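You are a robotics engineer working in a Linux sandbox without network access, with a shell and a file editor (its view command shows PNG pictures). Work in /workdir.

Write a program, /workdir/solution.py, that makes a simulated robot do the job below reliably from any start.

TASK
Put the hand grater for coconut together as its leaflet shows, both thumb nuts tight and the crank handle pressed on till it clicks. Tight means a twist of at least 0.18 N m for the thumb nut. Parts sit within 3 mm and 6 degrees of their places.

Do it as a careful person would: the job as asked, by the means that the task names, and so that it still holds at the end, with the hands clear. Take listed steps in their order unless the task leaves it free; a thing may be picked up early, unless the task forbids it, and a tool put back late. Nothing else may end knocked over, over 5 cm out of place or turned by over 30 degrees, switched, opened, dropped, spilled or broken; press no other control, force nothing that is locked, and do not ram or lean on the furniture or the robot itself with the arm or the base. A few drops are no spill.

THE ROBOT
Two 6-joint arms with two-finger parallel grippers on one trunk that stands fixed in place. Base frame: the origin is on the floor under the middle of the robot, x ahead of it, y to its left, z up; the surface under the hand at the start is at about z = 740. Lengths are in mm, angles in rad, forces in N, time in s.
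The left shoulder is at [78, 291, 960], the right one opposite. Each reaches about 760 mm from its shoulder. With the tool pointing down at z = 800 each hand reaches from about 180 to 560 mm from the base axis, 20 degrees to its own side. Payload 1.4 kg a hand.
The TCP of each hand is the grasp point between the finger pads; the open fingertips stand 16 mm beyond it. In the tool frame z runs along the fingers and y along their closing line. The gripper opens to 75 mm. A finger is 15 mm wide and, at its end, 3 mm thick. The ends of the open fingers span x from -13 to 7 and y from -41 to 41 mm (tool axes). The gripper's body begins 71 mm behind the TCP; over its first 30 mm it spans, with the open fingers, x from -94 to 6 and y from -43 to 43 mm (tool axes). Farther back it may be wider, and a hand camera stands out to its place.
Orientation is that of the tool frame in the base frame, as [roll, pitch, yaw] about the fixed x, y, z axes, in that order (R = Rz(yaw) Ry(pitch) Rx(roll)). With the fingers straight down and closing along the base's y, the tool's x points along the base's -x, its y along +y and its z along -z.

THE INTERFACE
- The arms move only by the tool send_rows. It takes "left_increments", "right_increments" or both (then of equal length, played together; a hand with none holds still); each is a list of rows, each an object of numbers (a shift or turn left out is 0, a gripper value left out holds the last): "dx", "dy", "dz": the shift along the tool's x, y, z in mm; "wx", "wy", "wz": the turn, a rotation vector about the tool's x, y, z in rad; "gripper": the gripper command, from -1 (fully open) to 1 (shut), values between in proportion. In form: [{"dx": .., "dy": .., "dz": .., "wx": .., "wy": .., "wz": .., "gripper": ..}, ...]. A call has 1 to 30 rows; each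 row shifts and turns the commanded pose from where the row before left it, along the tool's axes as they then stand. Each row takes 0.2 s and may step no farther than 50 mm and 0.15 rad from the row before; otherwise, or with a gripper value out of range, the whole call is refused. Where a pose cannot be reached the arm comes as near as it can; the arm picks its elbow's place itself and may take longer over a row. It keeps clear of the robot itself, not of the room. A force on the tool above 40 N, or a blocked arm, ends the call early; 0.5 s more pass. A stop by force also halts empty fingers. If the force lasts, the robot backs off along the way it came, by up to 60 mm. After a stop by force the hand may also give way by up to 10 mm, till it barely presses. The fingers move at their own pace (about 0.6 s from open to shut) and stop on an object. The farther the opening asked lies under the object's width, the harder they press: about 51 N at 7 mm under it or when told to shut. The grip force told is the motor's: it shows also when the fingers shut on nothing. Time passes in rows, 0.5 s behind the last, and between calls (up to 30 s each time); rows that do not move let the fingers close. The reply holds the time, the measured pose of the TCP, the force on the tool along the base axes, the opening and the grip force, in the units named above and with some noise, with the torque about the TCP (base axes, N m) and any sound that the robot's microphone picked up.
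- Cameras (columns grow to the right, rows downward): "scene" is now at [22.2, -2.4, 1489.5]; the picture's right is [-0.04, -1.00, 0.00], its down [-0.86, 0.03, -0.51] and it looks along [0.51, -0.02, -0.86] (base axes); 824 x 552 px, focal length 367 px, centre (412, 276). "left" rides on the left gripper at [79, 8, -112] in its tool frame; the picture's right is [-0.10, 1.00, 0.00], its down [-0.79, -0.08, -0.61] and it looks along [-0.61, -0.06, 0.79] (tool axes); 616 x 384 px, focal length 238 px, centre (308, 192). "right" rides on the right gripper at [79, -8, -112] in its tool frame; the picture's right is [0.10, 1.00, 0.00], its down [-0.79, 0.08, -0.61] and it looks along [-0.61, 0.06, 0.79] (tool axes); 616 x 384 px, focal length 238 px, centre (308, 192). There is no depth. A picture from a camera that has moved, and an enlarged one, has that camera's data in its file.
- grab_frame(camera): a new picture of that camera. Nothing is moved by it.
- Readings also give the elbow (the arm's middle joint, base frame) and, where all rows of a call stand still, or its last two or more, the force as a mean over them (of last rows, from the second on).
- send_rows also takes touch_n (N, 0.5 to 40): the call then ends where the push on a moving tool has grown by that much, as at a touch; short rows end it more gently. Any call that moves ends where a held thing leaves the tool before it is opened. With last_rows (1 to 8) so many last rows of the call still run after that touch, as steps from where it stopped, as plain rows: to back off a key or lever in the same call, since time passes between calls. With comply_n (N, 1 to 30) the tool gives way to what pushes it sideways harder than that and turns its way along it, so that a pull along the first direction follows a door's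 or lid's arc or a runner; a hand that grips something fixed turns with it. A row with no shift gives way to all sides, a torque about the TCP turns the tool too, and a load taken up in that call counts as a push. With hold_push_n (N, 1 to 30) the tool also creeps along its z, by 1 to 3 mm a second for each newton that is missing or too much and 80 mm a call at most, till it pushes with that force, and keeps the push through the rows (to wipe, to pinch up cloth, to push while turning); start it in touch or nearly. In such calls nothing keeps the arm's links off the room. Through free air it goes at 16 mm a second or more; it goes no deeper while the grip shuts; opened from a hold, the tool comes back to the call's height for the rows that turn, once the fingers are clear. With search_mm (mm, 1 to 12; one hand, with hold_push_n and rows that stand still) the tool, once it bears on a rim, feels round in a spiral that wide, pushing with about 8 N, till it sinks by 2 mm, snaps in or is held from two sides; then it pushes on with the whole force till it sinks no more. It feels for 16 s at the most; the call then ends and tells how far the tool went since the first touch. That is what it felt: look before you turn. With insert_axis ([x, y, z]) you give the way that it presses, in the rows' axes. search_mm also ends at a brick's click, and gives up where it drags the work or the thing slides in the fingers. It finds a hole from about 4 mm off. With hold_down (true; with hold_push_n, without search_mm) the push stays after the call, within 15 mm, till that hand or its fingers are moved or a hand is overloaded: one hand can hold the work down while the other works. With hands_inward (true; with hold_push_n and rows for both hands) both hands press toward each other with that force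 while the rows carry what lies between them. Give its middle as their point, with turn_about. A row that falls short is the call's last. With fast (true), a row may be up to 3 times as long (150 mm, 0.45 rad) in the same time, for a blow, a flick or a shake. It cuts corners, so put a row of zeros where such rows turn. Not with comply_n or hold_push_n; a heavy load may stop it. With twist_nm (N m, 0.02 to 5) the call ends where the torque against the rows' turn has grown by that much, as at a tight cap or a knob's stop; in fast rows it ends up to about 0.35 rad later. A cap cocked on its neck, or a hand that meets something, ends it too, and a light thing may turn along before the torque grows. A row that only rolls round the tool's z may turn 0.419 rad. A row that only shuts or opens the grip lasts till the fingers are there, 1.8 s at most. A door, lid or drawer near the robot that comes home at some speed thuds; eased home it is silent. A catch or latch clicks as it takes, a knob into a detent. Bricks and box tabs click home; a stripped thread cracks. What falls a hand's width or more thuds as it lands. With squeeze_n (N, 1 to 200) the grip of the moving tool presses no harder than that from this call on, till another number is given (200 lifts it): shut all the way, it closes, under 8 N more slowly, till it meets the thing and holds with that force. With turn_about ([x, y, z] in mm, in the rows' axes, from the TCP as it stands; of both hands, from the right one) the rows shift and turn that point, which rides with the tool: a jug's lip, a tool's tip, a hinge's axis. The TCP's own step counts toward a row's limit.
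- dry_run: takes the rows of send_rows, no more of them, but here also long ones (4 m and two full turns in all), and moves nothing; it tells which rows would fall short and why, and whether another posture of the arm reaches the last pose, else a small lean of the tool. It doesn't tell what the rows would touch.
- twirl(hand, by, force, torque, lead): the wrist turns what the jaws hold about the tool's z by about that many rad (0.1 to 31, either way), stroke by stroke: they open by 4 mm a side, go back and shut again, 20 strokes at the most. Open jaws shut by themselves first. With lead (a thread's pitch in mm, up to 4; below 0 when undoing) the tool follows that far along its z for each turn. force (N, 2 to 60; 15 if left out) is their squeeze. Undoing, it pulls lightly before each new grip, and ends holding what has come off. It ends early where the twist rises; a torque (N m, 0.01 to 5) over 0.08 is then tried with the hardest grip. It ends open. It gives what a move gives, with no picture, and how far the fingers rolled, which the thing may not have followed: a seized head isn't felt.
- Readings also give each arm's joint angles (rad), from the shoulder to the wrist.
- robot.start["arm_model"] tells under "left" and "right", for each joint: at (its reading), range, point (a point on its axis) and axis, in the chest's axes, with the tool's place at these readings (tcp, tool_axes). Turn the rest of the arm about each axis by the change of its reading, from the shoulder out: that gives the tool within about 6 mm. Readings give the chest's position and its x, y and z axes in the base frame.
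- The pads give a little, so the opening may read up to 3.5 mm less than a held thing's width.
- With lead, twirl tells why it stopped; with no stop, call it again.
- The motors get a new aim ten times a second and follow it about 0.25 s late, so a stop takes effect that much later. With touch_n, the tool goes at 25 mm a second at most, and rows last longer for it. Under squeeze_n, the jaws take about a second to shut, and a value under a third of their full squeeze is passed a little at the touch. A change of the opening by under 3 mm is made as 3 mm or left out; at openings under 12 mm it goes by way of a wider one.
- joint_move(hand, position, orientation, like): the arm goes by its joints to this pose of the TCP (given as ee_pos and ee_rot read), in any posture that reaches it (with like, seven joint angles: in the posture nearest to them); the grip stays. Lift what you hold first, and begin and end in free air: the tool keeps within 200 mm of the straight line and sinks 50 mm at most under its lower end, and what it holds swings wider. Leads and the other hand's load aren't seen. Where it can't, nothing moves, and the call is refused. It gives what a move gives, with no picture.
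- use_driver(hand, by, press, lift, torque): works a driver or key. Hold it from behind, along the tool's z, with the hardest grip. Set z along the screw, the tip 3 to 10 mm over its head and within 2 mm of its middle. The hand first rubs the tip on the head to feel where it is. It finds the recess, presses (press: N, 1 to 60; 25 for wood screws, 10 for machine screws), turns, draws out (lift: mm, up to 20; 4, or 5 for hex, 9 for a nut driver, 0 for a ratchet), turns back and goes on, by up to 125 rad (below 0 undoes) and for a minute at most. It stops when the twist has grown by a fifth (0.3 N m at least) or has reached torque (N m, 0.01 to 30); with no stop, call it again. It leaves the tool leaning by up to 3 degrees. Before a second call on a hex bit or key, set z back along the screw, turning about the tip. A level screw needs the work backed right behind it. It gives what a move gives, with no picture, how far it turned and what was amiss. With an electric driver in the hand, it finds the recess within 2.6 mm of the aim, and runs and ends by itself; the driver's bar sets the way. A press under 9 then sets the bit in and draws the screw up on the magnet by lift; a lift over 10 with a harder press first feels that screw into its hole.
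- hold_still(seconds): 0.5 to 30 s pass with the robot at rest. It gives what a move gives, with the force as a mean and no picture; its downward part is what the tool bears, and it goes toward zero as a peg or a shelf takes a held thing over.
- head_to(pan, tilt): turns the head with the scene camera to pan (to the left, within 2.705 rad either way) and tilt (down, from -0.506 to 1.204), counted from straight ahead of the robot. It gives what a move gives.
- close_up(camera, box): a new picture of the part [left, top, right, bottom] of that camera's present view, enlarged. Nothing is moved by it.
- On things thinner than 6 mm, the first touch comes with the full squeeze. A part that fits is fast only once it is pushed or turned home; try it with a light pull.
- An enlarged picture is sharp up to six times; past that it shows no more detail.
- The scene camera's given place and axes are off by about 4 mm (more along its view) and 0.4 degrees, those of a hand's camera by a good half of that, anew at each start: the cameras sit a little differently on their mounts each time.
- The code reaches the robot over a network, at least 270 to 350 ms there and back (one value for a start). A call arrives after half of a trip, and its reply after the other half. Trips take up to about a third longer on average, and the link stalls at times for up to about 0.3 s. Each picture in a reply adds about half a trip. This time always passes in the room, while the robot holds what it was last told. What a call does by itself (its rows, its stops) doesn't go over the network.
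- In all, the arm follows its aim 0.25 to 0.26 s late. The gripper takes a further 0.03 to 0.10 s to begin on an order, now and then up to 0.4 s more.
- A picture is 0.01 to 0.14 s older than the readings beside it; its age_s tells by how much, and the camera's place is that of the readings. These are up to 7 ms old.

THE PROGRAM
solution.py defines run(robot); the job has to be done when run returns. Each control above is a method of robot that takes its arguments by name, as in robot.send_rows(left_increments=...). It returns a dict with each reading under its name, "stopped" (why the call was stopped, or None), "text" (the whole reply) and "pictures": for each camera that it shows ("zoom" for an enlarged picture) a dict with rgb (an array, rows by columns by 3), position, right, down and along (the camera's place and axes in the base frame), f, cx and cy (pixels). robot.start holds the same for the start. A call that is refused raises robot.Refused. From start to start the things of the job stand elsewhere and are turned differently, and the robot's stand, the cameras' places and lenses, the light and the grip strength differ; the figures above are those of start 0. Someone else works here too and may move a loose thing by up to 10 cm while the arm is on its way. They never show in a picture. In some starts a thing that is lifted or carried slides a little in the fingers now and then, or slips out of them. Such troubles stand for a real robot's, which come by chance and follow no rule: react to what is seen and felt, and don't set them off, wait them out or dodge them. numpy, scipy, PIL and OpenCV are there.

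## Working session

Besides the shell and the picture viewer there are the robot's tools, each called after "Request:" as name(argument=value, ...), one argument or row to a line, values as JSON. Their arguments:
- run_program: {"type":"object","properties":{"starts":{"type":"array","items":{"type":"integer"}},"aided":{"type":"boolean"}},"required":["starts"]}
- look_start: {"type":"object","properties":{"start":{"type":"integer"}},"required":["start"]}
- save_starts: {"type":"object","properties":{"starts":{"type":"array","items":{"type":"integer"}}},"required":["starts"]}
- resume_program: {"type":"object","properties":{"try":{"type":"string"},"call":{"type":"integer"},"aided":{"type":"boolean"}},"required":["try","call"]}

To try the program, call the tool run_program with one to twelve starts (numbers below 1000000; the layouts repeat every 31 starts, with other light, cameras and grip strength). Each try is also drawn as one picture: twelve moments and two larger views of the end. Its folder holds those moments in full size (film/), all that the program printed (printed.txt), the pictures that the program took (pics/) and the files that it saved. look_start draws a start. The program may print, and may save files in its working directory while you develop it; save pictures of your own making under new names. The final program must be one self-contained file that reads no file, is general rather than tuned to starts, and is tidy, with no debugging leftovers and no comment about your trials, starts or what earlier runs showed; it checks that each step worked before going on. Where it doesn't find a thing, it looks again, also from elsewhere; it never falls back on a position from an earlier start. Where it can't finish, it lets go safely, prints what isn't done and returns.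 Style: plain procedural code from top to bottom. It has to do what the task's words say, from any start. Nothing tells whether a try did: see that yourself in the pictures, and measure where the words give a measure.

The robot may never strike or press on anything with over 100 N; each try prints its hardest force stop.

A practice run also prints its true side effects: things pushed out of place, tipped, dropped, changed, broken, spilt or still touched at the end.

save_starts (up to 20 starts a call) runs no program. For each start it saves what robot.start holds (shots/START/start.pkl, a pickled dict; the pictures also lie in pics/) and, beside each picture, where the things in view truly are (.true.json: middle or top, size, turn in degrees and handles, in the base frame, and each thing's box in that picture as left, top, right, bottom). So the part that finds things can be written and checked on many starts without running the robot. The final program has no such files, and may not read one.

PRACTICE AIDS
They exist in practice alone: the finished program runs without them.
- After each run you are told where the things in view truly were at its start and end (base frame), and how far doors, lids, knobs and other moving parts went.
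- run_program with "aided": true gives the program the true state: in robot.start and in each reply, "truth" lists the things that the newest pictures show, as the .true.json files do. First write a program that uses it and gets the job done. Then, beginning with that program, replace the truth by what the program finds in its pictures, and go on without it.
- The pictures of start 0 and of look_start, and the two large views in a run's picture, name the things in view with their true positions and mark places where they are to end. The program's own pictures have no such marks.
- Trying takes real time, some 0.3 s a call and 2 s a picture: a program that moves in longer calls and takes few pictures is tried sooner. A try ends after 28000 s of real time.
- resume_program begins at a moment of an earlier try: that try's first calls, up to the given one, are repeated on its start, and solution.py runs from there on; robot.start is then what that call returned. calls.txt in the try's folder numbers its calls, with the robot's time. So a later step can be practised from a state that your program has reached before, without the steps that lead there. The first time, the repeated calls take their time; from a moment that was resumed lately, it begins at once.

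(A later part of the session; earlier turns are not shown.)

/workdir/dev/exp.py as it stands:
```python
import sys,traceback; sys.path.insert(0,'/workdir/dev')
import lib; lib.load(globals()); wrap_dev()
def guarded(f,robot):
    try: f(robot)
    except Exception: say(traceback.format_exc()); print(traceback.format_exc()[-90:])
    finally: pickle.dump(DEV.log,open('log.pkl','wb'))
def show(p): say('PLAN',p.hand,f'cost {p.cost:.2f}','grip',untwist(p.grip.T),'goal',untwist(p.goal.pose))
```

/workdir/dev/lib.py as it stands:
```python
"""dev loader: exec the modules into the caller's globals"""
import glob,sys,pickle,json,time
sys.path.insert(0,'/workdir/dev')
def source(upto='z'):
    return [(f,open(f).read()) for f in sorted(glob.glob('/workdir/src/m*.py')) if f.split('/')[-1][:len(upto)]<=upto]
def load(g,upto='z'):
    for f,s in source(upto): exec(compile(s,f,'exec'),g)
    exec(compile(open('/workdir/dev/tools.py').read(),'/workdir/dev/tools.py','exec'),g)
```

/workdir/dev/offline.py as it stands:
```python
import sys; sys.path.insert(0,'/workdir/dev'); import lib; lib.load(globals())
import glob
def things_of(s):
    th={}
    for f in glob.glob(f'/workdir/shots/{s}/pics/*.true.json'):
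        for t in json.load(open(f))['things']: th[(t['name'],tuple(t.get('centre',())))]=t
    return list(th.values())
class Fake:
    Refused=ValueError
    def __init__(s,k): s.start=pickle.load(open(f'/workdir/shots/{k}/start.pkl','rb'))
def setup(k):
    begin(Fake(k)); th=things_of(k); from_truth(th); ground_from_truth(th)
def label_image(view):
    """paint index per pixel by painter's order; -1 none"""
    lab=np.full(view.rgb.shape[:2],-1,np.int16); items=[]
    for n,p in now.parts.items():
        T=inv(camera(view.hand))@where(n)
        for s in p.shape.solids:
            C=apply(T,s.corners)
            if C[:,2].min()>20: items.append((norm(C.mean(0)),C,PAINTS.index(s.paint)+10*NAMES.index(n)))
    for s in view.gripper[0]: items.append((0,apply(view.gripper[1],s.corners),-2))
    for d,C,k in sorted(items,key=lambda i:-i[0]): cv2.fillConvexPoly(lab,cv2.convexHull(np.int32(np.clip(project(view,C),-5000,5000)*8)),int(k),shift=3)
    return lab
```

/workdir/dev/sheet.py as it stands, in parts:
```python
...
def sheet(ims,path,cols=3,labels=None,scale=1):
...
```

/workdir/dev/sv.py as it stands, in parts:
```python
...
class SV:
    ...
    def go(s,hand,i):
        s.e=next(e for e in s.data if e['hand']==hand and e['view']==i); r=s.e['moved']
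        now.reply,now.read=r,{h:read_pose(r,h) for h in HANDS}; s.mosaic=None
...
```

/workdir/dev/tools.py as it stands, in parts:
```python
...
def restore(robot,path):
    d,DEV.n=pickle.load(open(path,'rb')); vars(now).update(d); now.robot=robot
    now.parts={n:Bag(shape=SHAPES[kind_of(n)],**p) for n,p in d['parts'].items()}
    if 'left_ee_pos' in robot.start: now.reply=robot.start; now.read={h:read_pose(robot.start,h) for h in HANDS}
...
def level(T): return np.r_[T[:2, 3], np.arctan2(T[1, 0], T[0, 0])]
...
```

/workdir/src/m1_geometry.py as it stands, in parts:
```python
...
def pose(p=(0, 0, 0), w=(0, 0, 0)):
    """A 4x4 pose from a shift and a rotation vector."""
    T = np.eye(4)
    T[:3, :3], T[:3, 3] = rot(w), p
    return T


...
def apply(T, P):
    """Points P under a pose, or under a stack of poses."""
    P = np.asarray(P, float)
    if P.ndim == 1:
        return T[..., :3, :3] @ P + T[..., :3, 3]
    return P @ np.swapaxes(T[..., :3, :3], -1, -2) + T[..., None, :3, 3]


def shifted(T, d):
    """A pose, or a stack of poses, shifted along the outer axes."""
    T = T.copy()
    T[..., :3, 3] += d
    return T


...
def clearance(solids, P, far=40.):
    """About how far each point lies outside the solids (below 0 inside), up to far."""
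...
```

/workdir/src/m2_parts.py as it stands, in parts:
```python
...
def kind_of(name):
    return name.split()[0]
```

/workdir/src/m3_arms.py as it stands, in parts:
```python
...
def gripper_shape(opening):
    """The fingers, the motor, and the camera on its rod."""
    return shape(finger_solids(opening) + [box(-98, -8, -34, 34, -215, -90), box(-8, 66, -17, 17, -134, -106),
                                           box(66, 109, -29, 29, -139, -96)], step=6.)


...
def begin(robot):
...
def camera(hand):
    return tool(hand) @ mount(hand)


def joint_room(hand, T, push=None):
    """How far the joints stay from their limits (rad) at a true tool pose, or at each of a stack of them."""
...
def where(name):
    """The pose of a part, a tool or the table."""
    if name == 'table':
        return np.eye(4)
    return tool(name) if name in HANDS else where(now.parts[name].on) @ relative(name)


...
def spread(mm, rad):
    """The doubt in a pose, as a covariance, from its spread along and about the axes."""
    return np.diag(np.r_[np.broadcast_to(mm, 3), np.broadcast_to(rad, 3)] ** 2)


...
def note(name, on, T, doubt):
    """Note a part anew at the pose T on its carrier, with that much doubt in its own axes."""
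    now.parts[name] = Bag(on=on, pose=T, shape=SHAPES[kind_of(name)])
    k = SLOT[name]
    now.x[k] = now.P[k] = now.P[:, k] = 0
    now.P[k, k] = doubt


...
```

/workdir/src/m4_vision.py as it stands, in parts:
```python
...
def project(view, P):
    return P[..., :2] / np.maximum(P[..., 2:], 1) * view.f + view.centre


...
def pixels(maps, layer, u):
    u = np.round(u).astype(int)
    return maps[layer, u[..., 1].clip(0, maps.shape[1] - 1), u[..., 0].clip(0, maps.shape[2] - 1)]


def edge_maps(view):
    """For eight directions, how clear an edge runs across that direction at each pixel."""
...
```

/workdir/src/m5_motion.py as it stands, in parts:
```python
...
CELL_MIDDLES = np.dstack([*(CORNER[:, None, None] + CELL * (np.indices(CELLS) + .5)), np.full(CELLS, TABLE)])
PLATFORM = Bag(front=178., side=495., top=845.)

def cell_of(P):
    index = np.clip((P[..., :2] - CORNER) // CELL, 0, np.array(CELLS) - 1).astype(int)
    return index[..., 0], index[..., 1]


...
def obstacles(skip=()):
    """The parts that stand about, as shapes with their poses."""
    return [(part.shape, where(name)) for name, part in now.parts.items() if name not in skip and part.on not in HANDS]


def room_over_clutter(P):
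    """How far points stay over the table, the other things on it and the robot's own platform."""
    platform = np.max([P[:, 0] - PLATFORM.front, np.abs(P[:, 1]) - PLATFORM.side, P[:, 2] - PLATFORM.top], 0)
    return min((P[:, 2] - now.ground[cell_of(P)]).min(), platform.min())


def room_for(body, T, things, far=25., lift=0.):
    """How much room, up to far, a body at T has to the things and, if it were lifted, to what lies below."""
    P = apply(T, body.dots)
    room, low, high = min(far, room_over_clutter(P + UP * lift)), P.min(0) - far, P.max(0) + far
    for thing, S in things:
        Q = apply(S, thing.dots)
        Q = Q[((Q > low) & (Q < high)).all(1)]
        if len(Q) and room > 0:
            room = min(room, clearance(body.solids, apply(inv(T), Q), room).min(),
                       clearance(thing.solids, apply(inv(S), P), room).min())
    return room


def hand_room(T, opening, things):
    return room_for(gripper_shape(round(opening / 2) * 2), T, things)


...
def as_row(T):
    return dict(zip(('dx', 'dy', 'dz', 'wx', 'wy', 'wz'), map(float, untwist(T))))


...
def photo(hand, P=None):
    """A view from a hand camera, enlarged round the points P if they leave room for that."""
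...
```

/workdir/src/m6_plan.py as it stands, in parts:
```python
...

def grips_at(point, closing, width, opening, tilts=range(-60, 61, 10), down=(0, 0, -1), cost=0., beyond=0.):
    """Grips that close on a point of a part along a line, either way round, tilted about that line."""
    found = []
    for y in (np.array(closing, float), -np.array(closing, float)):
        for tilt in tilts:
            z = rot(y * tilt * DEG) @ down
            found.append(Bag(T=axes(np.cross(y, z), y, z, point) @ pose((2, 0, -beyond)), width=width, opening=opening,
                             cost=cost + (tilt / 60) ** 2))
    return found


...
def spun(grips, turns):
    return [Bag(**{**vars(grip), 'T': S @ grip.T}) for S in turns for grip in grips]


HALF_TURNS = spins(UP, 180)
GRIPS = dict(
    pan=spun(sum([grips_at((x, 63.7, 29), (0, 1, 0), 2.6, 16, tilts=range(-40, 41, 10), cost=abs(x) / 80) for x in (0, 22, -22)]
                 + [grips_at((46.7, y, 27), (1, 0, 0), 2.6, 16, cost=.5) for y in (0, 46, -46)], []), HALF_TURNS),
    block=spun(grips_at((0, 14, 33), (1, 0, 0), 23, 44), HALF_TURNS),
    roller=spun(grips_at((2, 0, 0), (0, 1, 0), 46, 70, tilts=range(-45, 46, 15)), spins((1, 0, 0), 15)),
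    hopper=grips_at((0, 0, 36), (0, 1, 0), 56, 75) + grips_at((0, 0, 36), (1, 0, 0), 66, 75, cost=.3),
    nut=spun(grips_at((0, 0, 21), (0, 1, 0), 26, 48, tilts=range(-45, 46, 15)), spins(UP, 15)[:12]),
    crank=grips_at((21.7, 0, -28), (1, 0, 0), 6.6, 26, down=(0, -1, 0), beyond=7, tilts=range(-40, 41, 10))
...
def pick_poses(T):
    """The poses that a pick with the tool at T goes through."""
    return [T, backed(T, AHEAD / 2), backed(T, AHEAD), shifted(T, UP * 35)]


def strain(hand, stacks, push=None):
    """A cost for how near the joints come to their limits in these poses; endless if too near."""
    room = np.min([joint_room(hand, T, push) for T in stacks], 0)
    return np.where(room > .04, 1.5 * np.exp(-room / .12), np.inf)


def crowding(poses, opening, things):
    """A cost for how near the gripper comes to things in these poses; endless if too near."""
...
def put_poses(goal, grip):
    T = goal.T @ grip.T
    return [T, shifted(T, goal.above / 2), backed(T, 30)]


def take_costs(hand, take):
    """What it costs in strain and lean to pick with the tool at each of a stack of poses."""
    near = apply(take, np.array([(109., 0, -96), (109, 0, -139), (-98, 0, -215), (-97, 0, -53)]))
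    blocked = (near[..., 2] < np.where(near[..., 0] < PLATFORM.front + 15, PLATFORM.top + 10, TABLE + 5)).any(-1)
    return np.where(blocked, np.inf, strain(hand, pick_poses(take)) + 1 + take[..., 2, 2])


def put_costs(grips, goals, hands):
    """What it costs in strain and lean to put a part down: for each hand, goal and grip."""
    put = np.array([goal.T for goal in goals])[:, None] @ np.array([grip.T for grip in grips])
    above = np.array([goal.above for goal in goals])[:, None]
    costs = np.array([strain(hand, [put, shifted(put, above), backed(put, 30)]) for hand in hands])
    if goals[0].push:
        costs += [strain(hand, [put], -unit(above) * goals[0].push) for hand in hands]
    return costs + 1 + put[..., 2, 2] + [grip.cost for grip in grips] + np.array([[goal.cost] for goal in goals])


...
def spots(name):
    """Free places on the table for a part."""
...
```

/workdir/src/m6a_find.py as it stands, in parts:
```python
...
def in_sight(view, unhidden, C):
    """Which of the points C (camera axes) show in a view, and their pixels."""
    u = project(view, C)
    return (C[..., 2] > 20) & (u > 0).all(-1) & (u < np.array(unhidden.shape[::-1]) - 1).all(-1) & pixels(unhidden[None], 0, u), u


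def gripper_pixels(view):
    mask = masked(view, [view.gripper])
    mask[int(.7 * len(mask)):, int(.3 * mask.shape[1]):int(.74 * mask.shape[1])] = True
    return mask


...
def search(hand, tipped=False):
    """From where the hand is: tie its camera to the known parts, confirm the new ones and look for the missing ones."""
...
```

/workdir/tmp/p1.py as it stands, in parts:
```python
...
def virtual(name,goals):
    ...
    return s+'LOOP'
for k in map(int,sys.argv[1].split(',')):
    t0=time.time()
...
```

```bash
cd /workdir; sed -i 's|1.5 \* np.exp(-room / .12), np.inf)|1.5 * np.exp(-np.abs(room) / .12), np.inf)|' src/m6_plan.py; cat > tmp/p2.py <<'E'
exec(open('/workdir/tmp/p1.py').read().split('for k in map')[0])
def why(name,goals):
    grips=GRIPS[kind_of(name)]; take=where(name)@np.array([g.T for g in grips]); things=obstacles([name])
    s=f'   {name} at {where(name)[:2,3].round()} yaw {level(where(name))[2]/DEG:.0f}; frame {where("frame")[:2,3].round()} yaw {level(where("frame"))[2]/DEG:.0f}; goals {len(goals)}'
    for h in HANDS:
        c=take_costs(h,take); ok=np.flatnonzero(np.isfinite(c)); free=[g for g in ok if crowding(pick_poses(take[g])[:3],grips[g].opening,things+[(now.parts[name].shape,where(name))])<np.inf]
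        p=put_costs(grips,goals,[h])[0] if goals else np.full((1,len(grips)),np.inf); pk=np.argwhere(np.isfinite(p)); pf={g for k,g in pk[:400] if crowding(put_poses(goals[k],grips[g]),grips[g].width+10,things)<np.inf}
        s+=f'\n      {h}: take reach {len(ok)} free {len(free)}; put reach {len(set(pk[:,1]))} free {len(pf)}; best joint room take {np.min([joint_room(h,T) for T in pick_poses(take)],0).max():.2f}'
        if len(ok) and not free:
            g=ok[c[ok].argmin()]; s+=' blockers '+str([(n,round(min(hand_room(T,grips[g].opening,[(now.parts[n].shape,where(n))]) for T in pick_poses(take[g])[:3]))) for n in now.parts if min(hand_room(T,grips[g].opening,[(now.parts[n].shape,where(n))]) for T in pick_poses(take[g])[:3])<min(1.5,hand_room(take[g],grips[g].opening,[])-.01)])+f' ground {hand_room(take[g],grips[g].opening,[]):.0f}'
    print(s+f' spots {len(spots(name))}')
for k in map(int,sys.argv[1].split(',')):
    setup(k); print(k)
    for n,g in (('pan',pan_goals),('block 1',block_goals),('block 2',block_goals),('roller',roller_goals),('hopper',hopper_goals),('nut 1',nut_goals),('nut 2',nut_goals),('crank',crank_goals),('pusher',pusher_goals)):
        v=virtual(n,g)
        if 'FAIL' in v:
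            why(n,g()); G=g()
            if G: note(n,'frame',inv(where('frame'))@G[0].T,spread(.1,.001))
        if n=='pan': note('pan','frame',pose((0,0,18)),spread(.1,.001))
E
python tmp/p2.py 2,5,9,10,11,17,18,7
```

```text
2
   block 2 at [312.  58.] yaw 11; frame [545.  36.] yaw 175; goals 2
      left: take reach 17 free 17; put reach 0 free 0; best joint room take 0.56
      right: take reach 14 free 12; put reach 0 free 0; best joint room take 0.57 spots 3578
5
   pusher at [ 610. -165.] yaw -84; frame [534.  -2.] yaw -98; goals 2
      left: take reach 0 free 0; put reach 30 free 30; best joint room take -0.03
      right: take reach 29 free 0; put reach 30 free 28; best joint room take 0.56 blockers [('crank', -10)] ground 25 spots 4378
9
   nut 2 at [ 468. -267.] yaw 69; frame [494. -94.] yaw -100; goals 24
      left: take reach 0 free 0; put reach 0 free 0; best joint room take -0.40
      right: take reach 81 free 0; put reach 144 free 90; best joint room take 0.59 blockers [] ground -42 spots 5616
10
   pan at [177. 438.] yaw -36; frame [480. 383.] yaw -48; goals 30
      left: take reach 50 free 3; put reach 228 free 17; best joint room take 0.44
      right: take reach 0 free 0; put reach 10 free 0; best joint room take 0.18 spots 8163
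11
   pusher at [ 608. -140.] yaw -115; frame [555.  57.] yaw -92; goals 2
      left: take reach 3 free 0; put reach 30 free 30; best joint room take 0.17 blockers [('frame', -8), ('crank', -12)] ground 25
      right: take reach 28 free 0; put reach 12 free 12; best joint room take 0.54 blockers [('crank', -9)] ground 25 spots 4499
17
   block 2 at [208. -73.] yaw 18; frame [458. -70.] yaw -100; goals 2
      left: take reach 4 free 0; put reach 20 free 18; best joint room take 0.57 blockers [] ground -20
      right: take reach 15 free 0; put reach 20 free 18; best joint room take 0.49 blockers [] ground -22 spots 2250
18
   hopper at [566. 445.] yaw 0; frame [523. 260.] yaw -90; goals 2
      left: take reach 13 free 5; put reach 18 free 18; best joint room take 0.53
      right: take reach 0 free 0; put reach 0 free 0; best joint room take -1.01 spots 2696
7
   block 2 at [319.  30.] yaw -33; frame [627.  98.] yaw -39; goals 2
      left: take reach 35 free 34; put reach 0 free 0; best joint room take 0.58
      right: take reach 13 free 11; put reach 0 free 0; best joint room take 0.59 spots 9300
   nut 2 at [ 482. -121.] yaw 41; frame [627.  98.] yaw -39; goals 24
      left: take reach 12 free 12; put reach 0 free 0; best joint room take 0.46
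      right: take reach 74 free 73; put reach 0 free 0; best joint room take 0.58 spots 12294
   crank at [ 551. -159.] yaw -48; frame [627.  98.] yaw -39; goals 24
      left: take reach 0 free 0; put reach 0 free 0; best joint room take -0.94
      right: take reach 3 free 2; put reach 9 free 0; best joint room take 0.51 spots 10811
```

```bash
cd /workdir; cat > tmp/p3.py <<'E'
exec(open('/workdir/dev/offline.py').read())
def top(k=None,extra=()):
    s=.55; im=np.full((int(800*s),int(900*s),3),40,np.uint8); y0=where('frame')[1,3]+380
    def px(P): return np.int32(np.c_[(y0-P[:,1])*s,(880-P[:,0])*s])
    for i,j in np.argwhere(now.table|(now.ground>TABLE)):
        c=CELL_MIDDLES[i,j]; cv2.rectangle(im,*px(np.array([c+5,c-5])).tolist(),(int(min(255,80+now.ground[i,j]-TABLE)),0,0) if now.ground[i,j]>TABLE else (60,90,60),-1)
    cv2.rectangle(im,*px(np.array([[178,495],[0,-495]])).tolist(),(120,120,140),-1)
    for b,T in [(p.shape,where(n)) for n,p in now.parts.items()]+list(extra):
        for so in b.solids: cv2.polylines(im,[cv2.convexHull(px(apply(T,so.corners)))],True,(255,255,255))
    for h in HANDS:
        for r in (400,500,600): cv2.circle(im,px(ARM_BASE[h][None,:3,3])[0].tolist(),int(r*s),(0,160,255) if h=='left' else (255,200,0))
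    return im
if __name__=='__main__':
    ims=[];K=sys.argv[1].split(',')
    for k in K: setup(int(k)); ims.append(top())
    sheet(ims,'tmp/a.png',3,K)
E
python tmp/p3.py 2,7,9,10,17,18; python - <<'E'
exec(open('/workdir/dev/offline.py').read())
print([(t['name'],t['centre'],t['size'],t['yaw']) for t in things_of(9) if 'feeder' in t['name'] or 'nut' == t['name'][-3:]])
E
```

```text
[('thumb nut', [360.0, -139.0, 754.0], [28.0, 28.0, 28.0], -140.0), ('thumb nut', [468.0, -267.0, 754.0], [28.0, 28.0, 28.0], 69.0), ('label feeder', [529.0, -360.0, 777.0], [120.0, 118.0, 75.0], -90.0)]
```

View /workdir/tmp/a.png

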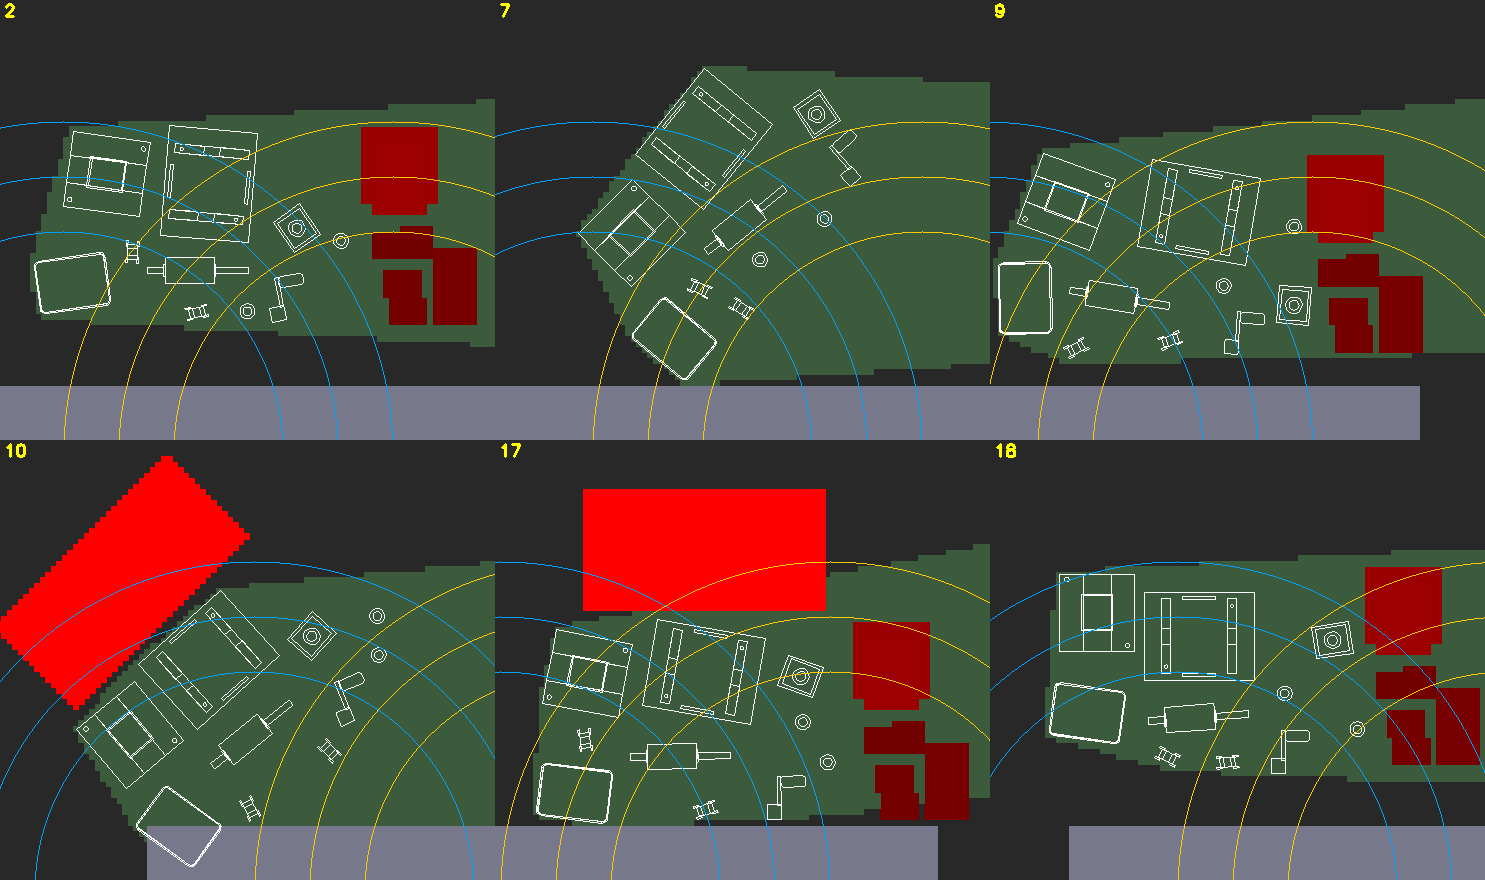

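```bash
cd /workdir; cat > tmp/p4.py <<'E'
exec(open('/workdir/dev/sv.py').read())
ims=[]
for k,hand,i in ((10,'left',2),(10,'left',5),(10,'left',1),(0,'right',2),(0,'right',1),(0,'left',4)):
    r=SV(k); restore(r,f'tmp/ck{1000+k}.pkl'); r.go(hand,i); v=photo(hand); im=np.uint8(255*(v.rgb/255)**.6); back=inv(camera(hand))
    for x,z,c in ((170,845,(255,0,0)),(170,800,(0,255,0))):
        P=np.array([(x,y,z) for y in np.arange(-490,491,10)]+[(xx,s*490,z) for s in(1,-1) for xx in range(0,x,10)],float); C=apply(back,P)
        for u in project(v,C[C[:,2]>20]): cv2.circle(im,np.int32(u.clip(-999,9999)).tolist(),1,c,-1)
    ims.append(cv2.resize(im,None,fx=.8,fy=.8,interpolation=cv2.INTER_AREA))
sheet(ims,'tmp/a.png',3,list('abcdef'))
E
python tmp/p4.py; grep -l "dry_run" -r runs/*/dbg.txt runs/*/calls.txt 2>/dev/null | head
```

```text
runs/003_start0/calls.txt
runs/009_start0/calls.txt
```

View /workdir/tmp/a.png

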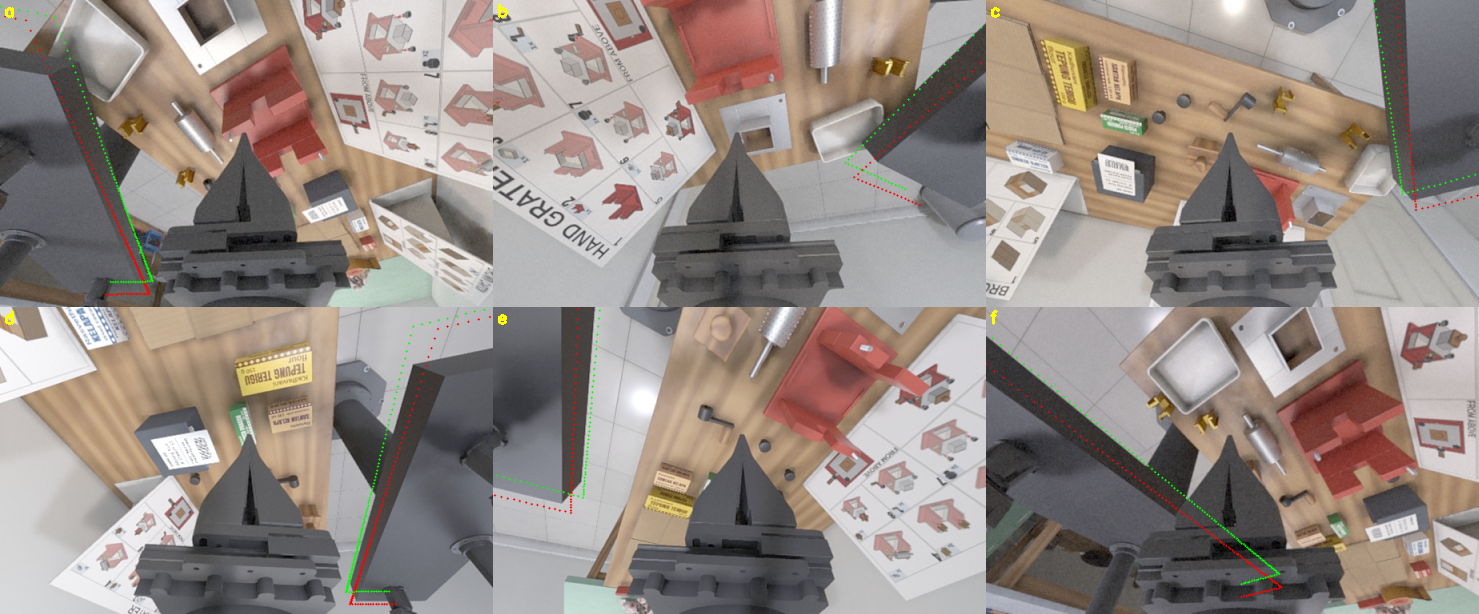

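```bash
cd /workdir; cat > tmp/p5.py <<'E'
exec(open('/workdir/dev/sv.py').read())
X=np.arange(135,186,2.); Z=np.arange(770,875,2.); S=np.zeros((len(X),len(Z))); Y=np.arange(420,510,2.); SY=np.zeros(len(Y)); n=0; V=[]
for k in (0,5,8,7,4,10):
    r=SV(k); restore(r,f'tmp/ck{1000+k}.pkl')
    for hand in HANDS:
        for i in (0,1,2,4,5):
            r.go(hand,i); v=photo(hand); back=inv(camera(hand)); free=~gripper_pixels(v); V.append((v,back,free))
            P=np.stack(np.meshgrid(X,np.arange(-400,401,20.),Z,indexing='ij'),-1); sh,u=in_sight(v,free,apply(back,P))
            d=project(v,apply(back,P+(0,1,0)))-u; side=np.round(np.arctan2(d[...,0],-d[...,1])*8/np.pi).astype(int)%8
            S+=(pixels(edge_maps(v),side,u)*sh).sum(1); n=n+sh.sum(1)
S/=n
for _ in range(3):
    i,j=np.unravel_index(S.argmax(),S.shape); print(X[i],Z[j],S[i,j].round(2)); S[:,max(0,j-8):j+9]=0
pickle.dump(V,open('tmp/V.pkl','wb'))
for zt in (830,):
    n=0
    for v,back,free in V:
        P=np.stack(np.meshgrid(Y,np.arange(60,150,10.),[1,-1],indexing='ij'),-1); P=np.stack([P[...,1],P[...,0]*P[...,2],zt+0*P[...,0]],-1).reshape(len(Y),-1,3); sh,u=in_sight(v,free,apply(back,P))
        d=project(v,apply(back,P+(1,0,0)))-u; side=np.round(np.arctan2(d[...,0],-d[...,1])*8/np.pi).astype(int)%8; SY+=(pixels(edge_maps(v),side,u)*sh).sum(1); n=n+sh.sum(1)
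    print(Y[(SY/n).argmax()])
E
python tmp/p5.py; grep -h -i "body" runs/009_start0/*.txt | head -8 | cut -c1-200
```

```text
163.0 800.0 0.47
163.0 862.0 0.39
151.0 782.0 0.37
452.0
```

```bash
cd /workdir; cat > solution.py <<'E'
exec(open('/workdir/dev/exp.py').read())
def main(robot):
    begin(robot); DEV.aided=False
    h='left'; plate=[box(-200,162,-452,452,800,860)]
    for y,z in ((130,765),(130,790),(440,770)):
      for yaw in (0,45,90,-90,110):
        for tilt in (0,20,-20):
            R=pose(w=(0,-tilt*DEG,0))@pose(w=(0,0,(180+yaw+(-45 if y<200 else 45))*DEG))@pose(w=(np.pi,0,0))
            Ts=[shifted(R,(x,y,z)) for x in np.arange(340,150,-7.)]
            line=[now.read[h]]+Ts; rows=[as_row(inv(a)@b) for a,b in zip(line,line[1:])]
            try: r=robot.dry_run(left_increments=rows)
            except Exception as e: say(e); continue
            gp=[round(clearance(plate,apply(T,gripper_shape(74).dots),80).min()) for T in Ts]
            say(y,z,yaw,tilt,'|',r['text'].replace('\n',' ')[:260],'|',gp)
def run(robot): guarded(main,robot)
E
```

```text
(no output)
```

Request:
run_program(
  starts=[0],
  aided=true,
)

```text
start 0: the program ran to its end; ended at 14 s after 45 calls; force stops 0; side effects: none; picture: runs/032_start0/film.png
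truly, at the start (base frame, mm): grater frame middle [530.0, -22.0, 812.0], turned 92.0 degrees; catch pan middle [368.0, 225.0, 758.0], turned -90.0 degrees; bearing block middle [275.0, 215.0, 762.0], turned -5.0 degrees; bearing block middle [325.0, 140.0, 762.0], turned 84.0 degrees; pinned roller middle [394.0, 20.0, 763.0], turned -180.0 degrees; feed hopper middle [523.0, 172.0, 765.0], turned -88.0 degrees; wooden pusher middle [318.0, -29.0, 781.0], turned 83.0 degrees; crank handle middle [378.0, -194.0, 753.0], turned 6.0 degrees; thumb nut middle [497.0, -184.0, 754.0], turned -178.0 degrees; thumb nut middle [604.0, -231.0, 754.0], turned -161.0 degrees; flour box middle [363.0, -460.0, 760.0], turned 0.0 degrees; coconut milk brick middle [343.0, -370.0, 758.0], turned 2.0 degrees; brown carton left bottom flap middle [343.0, -615.0, 749.0], turned to 0.0 degrees (shut 90.0, open 0.0); pandan paste box middle [438.0, -365.0, 757.0], turned -87.0 degrees; brown carton front bottom flap middle [339.0, -650.0, 742.0], turned to 0.0 degrees (shut 90.0, open 0.0); brown carton left wall middle [433.0, -615.0, 749.0], turned to 2.0 degrees (shut 90.0, open 0.0)
truly, at the end (base frame, mm): grater frame middle [530.0, -22.0, 812.0], turned 92.0 degrees; catch pan middle [368.0, 225.0, 758.0], turned -90.0 degrees; bearing block middle [275.0, 215.0, 762.0], turned -5.0 degrees; bearing block middle [325.0, 140.0, 762.0], turned 84.0 degrees; pinned roller middle [394.0, 20.0, 763.0], turned -180.0 degrees; feed hopper middle [523.0, 172.0, 765.0], turned -88.0 degrees; wooden pusher middle [318.0, -29.0, 781.0], turned 83.0 degrees; crank handle middle [378.0, -194.0, 753.0], turned 6.0 degrees; thumb nut middle [497.0, -184.0, 754.0], turned -178.0 degrees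; thumb nut middle [604.0, -231.0, 754.0], turned -161.0 degrees; flour box middle [363.0, -460.0, 760.0], turned 0.0 degrees; coconut milk brick middle [343.0, -370.0, 758.0], turned 2.0 degrees; brown carton left bottom flap middle [343.0, -615.0, 749.0], turned to 0.0 degrees (shut 90.0, open 0.0); pandan paste box middle [438.0, -365.0, 757.0], turned -87.0 degrees; brown carton front bottom flap middle [339.0, -650.0, 742.0], turned to 0.0 degrees (shut 90.0, open 0.0); brown carton left wall middle [433.0, -615.0, 749.0], turned to 2.0 degrees (shut 90.0, open 0.0)
truly, parts that move: brown carton left bottom flap turns from 90 (shut) to 0 (open) degrees: 0 at the start, 0 to 0 on the way, 0 at the end; brown carton front bottom flap turns from 90 (shut) to 0 (open) degrees: 0 at the start, 0 to 0 on the way, 0 at the end; brown carton left wall turns from 90 (shut) to 0 (open) degrees: 2 at the start, 2 to 2 on the way, 2 at the end
```

```bash
cd /workdir; head -3 runs/032_start0/dbg.txt | cut -c1-500
```

```text
[0|0] 130 765 0 0 | left hand would fall short: row 20, 21, 22, 23, 24, 25, 26, 27, 28 (row 20: the arm would meet the robot's body; short by 5.0 mm and 0.0 rad; no clear posture reaches the last pose from here) | [80, 73, 66, 59, 52, 45, 38, 31, 24, 17, 10, 3, 1, 1, 1, 1, 1, 1, 1, -2, -9, -16, -23, -28, -28, -28, -28, -28]
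[0|0] 130 765 0 20 | left hand would fall short: row 11, 12, 13, 14, 15, 16, 17, 18, 19, 20, 21, 22, 23, 24, 25, 26, 27, 28 (row 11: the arm would meet the robot's body; short by 5.0 mm and 0.0 rad; no clear posture reaches the last pose from here) | [38, 31, 24, 17, 10, 3, 0, -6, -11, -16, -21, -26, -29, -29, -29, -29, -29, -29, -29, -29, -29, -29, -29, -29, -29, -29, -29, -29]
[0|0] 130 765 0 -20 | left hand would fall short: row 23, 24, 25, 26, 27, 28 (row 23: the arm would meet the robot's body; short by 10.0 mm and 0.0 rad; no clear posture reaches the last pose from here) | [80, 80, 80, 80, 80, 80, 77, 70, 63, 56, 49, 42, 35, 28, 26, 24, 23, 21, 19, 15, 8, 1, -4, -10, -17, -23, -28, -28]
```

```bash
cd /workdir; python - <<'E'
import re
o=[]
for l in open('runs/032_start0/dbg.txt'):
    p=l.split(' | ')
    if len(p)<3: continue
    g=eval(p[2]); m=re.search(r'\(row (\d+): ([^;]*)',p[1]) 
    if m and 'body' in m[2]: k=int(m[1]); o.append(f"{p[0][6:]}: x={340-7*(k-1)} gap {g[max(k-2,0)]}>{g[k-1]}")
    else: o.append(f"{p[0][6:]}: {m[2][:14] if m else p[1][:20]}")
print('; '.join(o))
E
```

```text
130 765 0 0: x=207 gap 1>-2; 130 765 0 20: x=270 gap -16>-21; 130 765 0 -20: x=186 gap 1>-4; 130 765 45 0: x=165 gap -2>-9; 130 765 45 20: x=298 gap -3>-10; 130 765 45 -20: x=158 gap 7>1; 130 765 90 0: x=207 gap 1>-2; 130 765 90 20: x=277 gap -11>-16; 130 765 90 -20: x=186 gap 1>-4; 130 765 -90 0: x=270 gap 5>-1; 130 765 -90 20: x=284 gap -2>-7; 130 765 -90 -20: x=242 gap 2>-4; 130 765 110 0: x=214 gap 1>-5; 130 765 110 20: x=256 gap -7>-12; 130 765 110 -20: x=193 gap 0>-6; 130 790 0 0: x=207 gap 4>-2; 130 790 0 20: x=228 gap -13>-13; 130 790 0 -20: x=193 gap 6>0; 130 790 45 0: x=165 gap -2>-9; 130 790 45 20: x=277 gap -14>-17; 130 790 45 -20: x=165 gap 5>0; 130 790 90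 0: x=207 gap 4>-2; 130 790 90 20: x=228 gap -13>-13; 130 790 90 -20: x=193 gap 6>0; 130 790 -90 0: x=263 gap -1>-8; 130 790 -90 20: x=284 gap 3>-3; 130 790 -90 -20: x=221 gap 0>-4; 130 790 110 0: x=214 gap 1>-5; 130 790 110 20: x=235 gap -4>-4; 130 790 110 -20: x=200 gap 4>0; 440 770 0 0: x=158 gap -11>-16; 440 770 0 20: x=277 gap -9>-14; 440 770 0 -20: every row is in reac; 440 770 45 0: x=214 gap -2>-9; 440 770 45 20: x=235 gap 1>-5; 440 770 45 -20: x=193 gap -1>-8; 440 770 90 0: x=235 gap -7>-11; 440 770 90 20: x=256 gap 0>-3; 440 770 90 -20: x=214 gap -6>-9; 440 770 -90 0: x=207 gap 4>-2; 440 770 -90 20: x=228 gap 3>-3; 440 770 -90 -20: x=186 gap 1>-5; 440 770 110 0: joint 6 at its; 440 770 110 20: x=277 gap -9>-12; 440 770 110 -20: joint 6 at its
```

```bash
cd /workdir; python - <<'E'
s=open('src/m5_motion.py').read()
s=s.replace("PLATFORM = Bag(front=178., side=495., top=845.)","PLATFORM = box(-200, 165, -455, 455, 798, 863)")
a=s.index("    platform = np.max(["); b=s.index("def room_for")
s=s[:a]+"    return min((P[:, 2] - now.ground[cell_of(P)]).min(), off_platform(P).min())\n\n\n"+s[b:]
s=s.replace("def room_over_clutter(P):","def off_platform(P):\n    return (P @ PLATFORM.normals.T - PLATFORM.offsets).max(-1)\n\n\ndef room_over_clutter(P):")
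s=s.replace("def room_for(body, T, things, far=25., lift=0.):\n    \"\"\"How much room, up to far, a body at T has to the things and, if it were lifted, to what lies below.\"\"\"","def room_for(body, T, things, far=25.):\n    \"\"\"How much room, up to far, a body at T has to the things and to what lies below.\"\"\"").replace("room_over_clutter(P + UP * lift)","room_over_clutter(P)")
open('src/m5_motion.py','w').write(s)
s=open('src/m6_plan.py').read()
s=s.replace("cost=0., beyond=0.):","cost=0., beyond=0., aside=2.):").replace("pose((2, 0, -beyond))","pose((aside, 0, -beyond))")
s=s.replace("block=spun(grips_at((0, 14, 33), (1, 0, 0), 23, 44), HALF_TURNS),","block=spun(grips_at((0, 14, 33), (1, 0, 0), 23, 42), HALF_TURNS) + grips_at((0, 0, 26), (0, 1, 0), 40, 58, cost=1., aside=5.5),")
s=s.replace("(0, 1, 0), 26, 48, tilts","(0, 1, 0), 26, 42, tilts")
a=s.index("    near = apply(take, np.array("); b=s.index("def put_costs")
s=s[:a]+'''    corners = apply(take, np.array([(x, s * y, z) for s in (1, -1) for x, y, z in (
        (109., 29, -96), (109, 29, -139), (-98, 34, -215), (-97, 46, -61), (12, 46, -61))]))
    room = np.minimum(corners[..., 2] - TABLE, off_platform(corners)).min(-1)
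    return np.where(room < 2, np.inf, strain(hand, pick_poses(take)) + 1 + take[..., 2, 2] + 2 * np.exp(-np.abs(room) / 12))


'''+s[b:]
open('src/m6_plan.py','w').write(s)
E
cat > tmp/p6.py <<'E'
exec(open('/workdir/tmp/p1.py').read().split('for k in map')[0])
for k,n,g in ((18,'hopper',hopper_goals),(10,'pan',pan_goals),(17,'block 2',block_goals),(9,'nut 2',nut_goals)):
    setup(k)
    for m in NAMES[1:NAMES.index(n)]: note(m,'frame',pose((0,0,18)),spread(.1,.001))
    c0=choose; log=[]
    def choose(name,goals,start=None,**kw):
        p=c0(name,goals,start,**kw); log.append((len(goals),start is not None,p and (round(p.cost,1),p.goal.T[:2,3].round().tolist()))); return p
    print(k,virtual(n,g),log[:6],len(log)); choose=c0
E
python tmp/p6.py
```

```text
18 FAIL [(2, False, None), (0, False, None)] 2
10 l1.5 [(30, False, (np.float64(1.5), [447.0, 354.0]))] 1
17 (l3)r0.4 [(4, False, None), (286, False, (np.float64(2.6), [260.0, 140.0])), (4, True, (np.float64(0.4), [448.0, -129.0])), (4, False, (np.float64(0.4), [448.0, -129.0]))] 4
9 r1.3 [(48, False, (np.float64(1.3), [450.0, -25.0]))] 1
```

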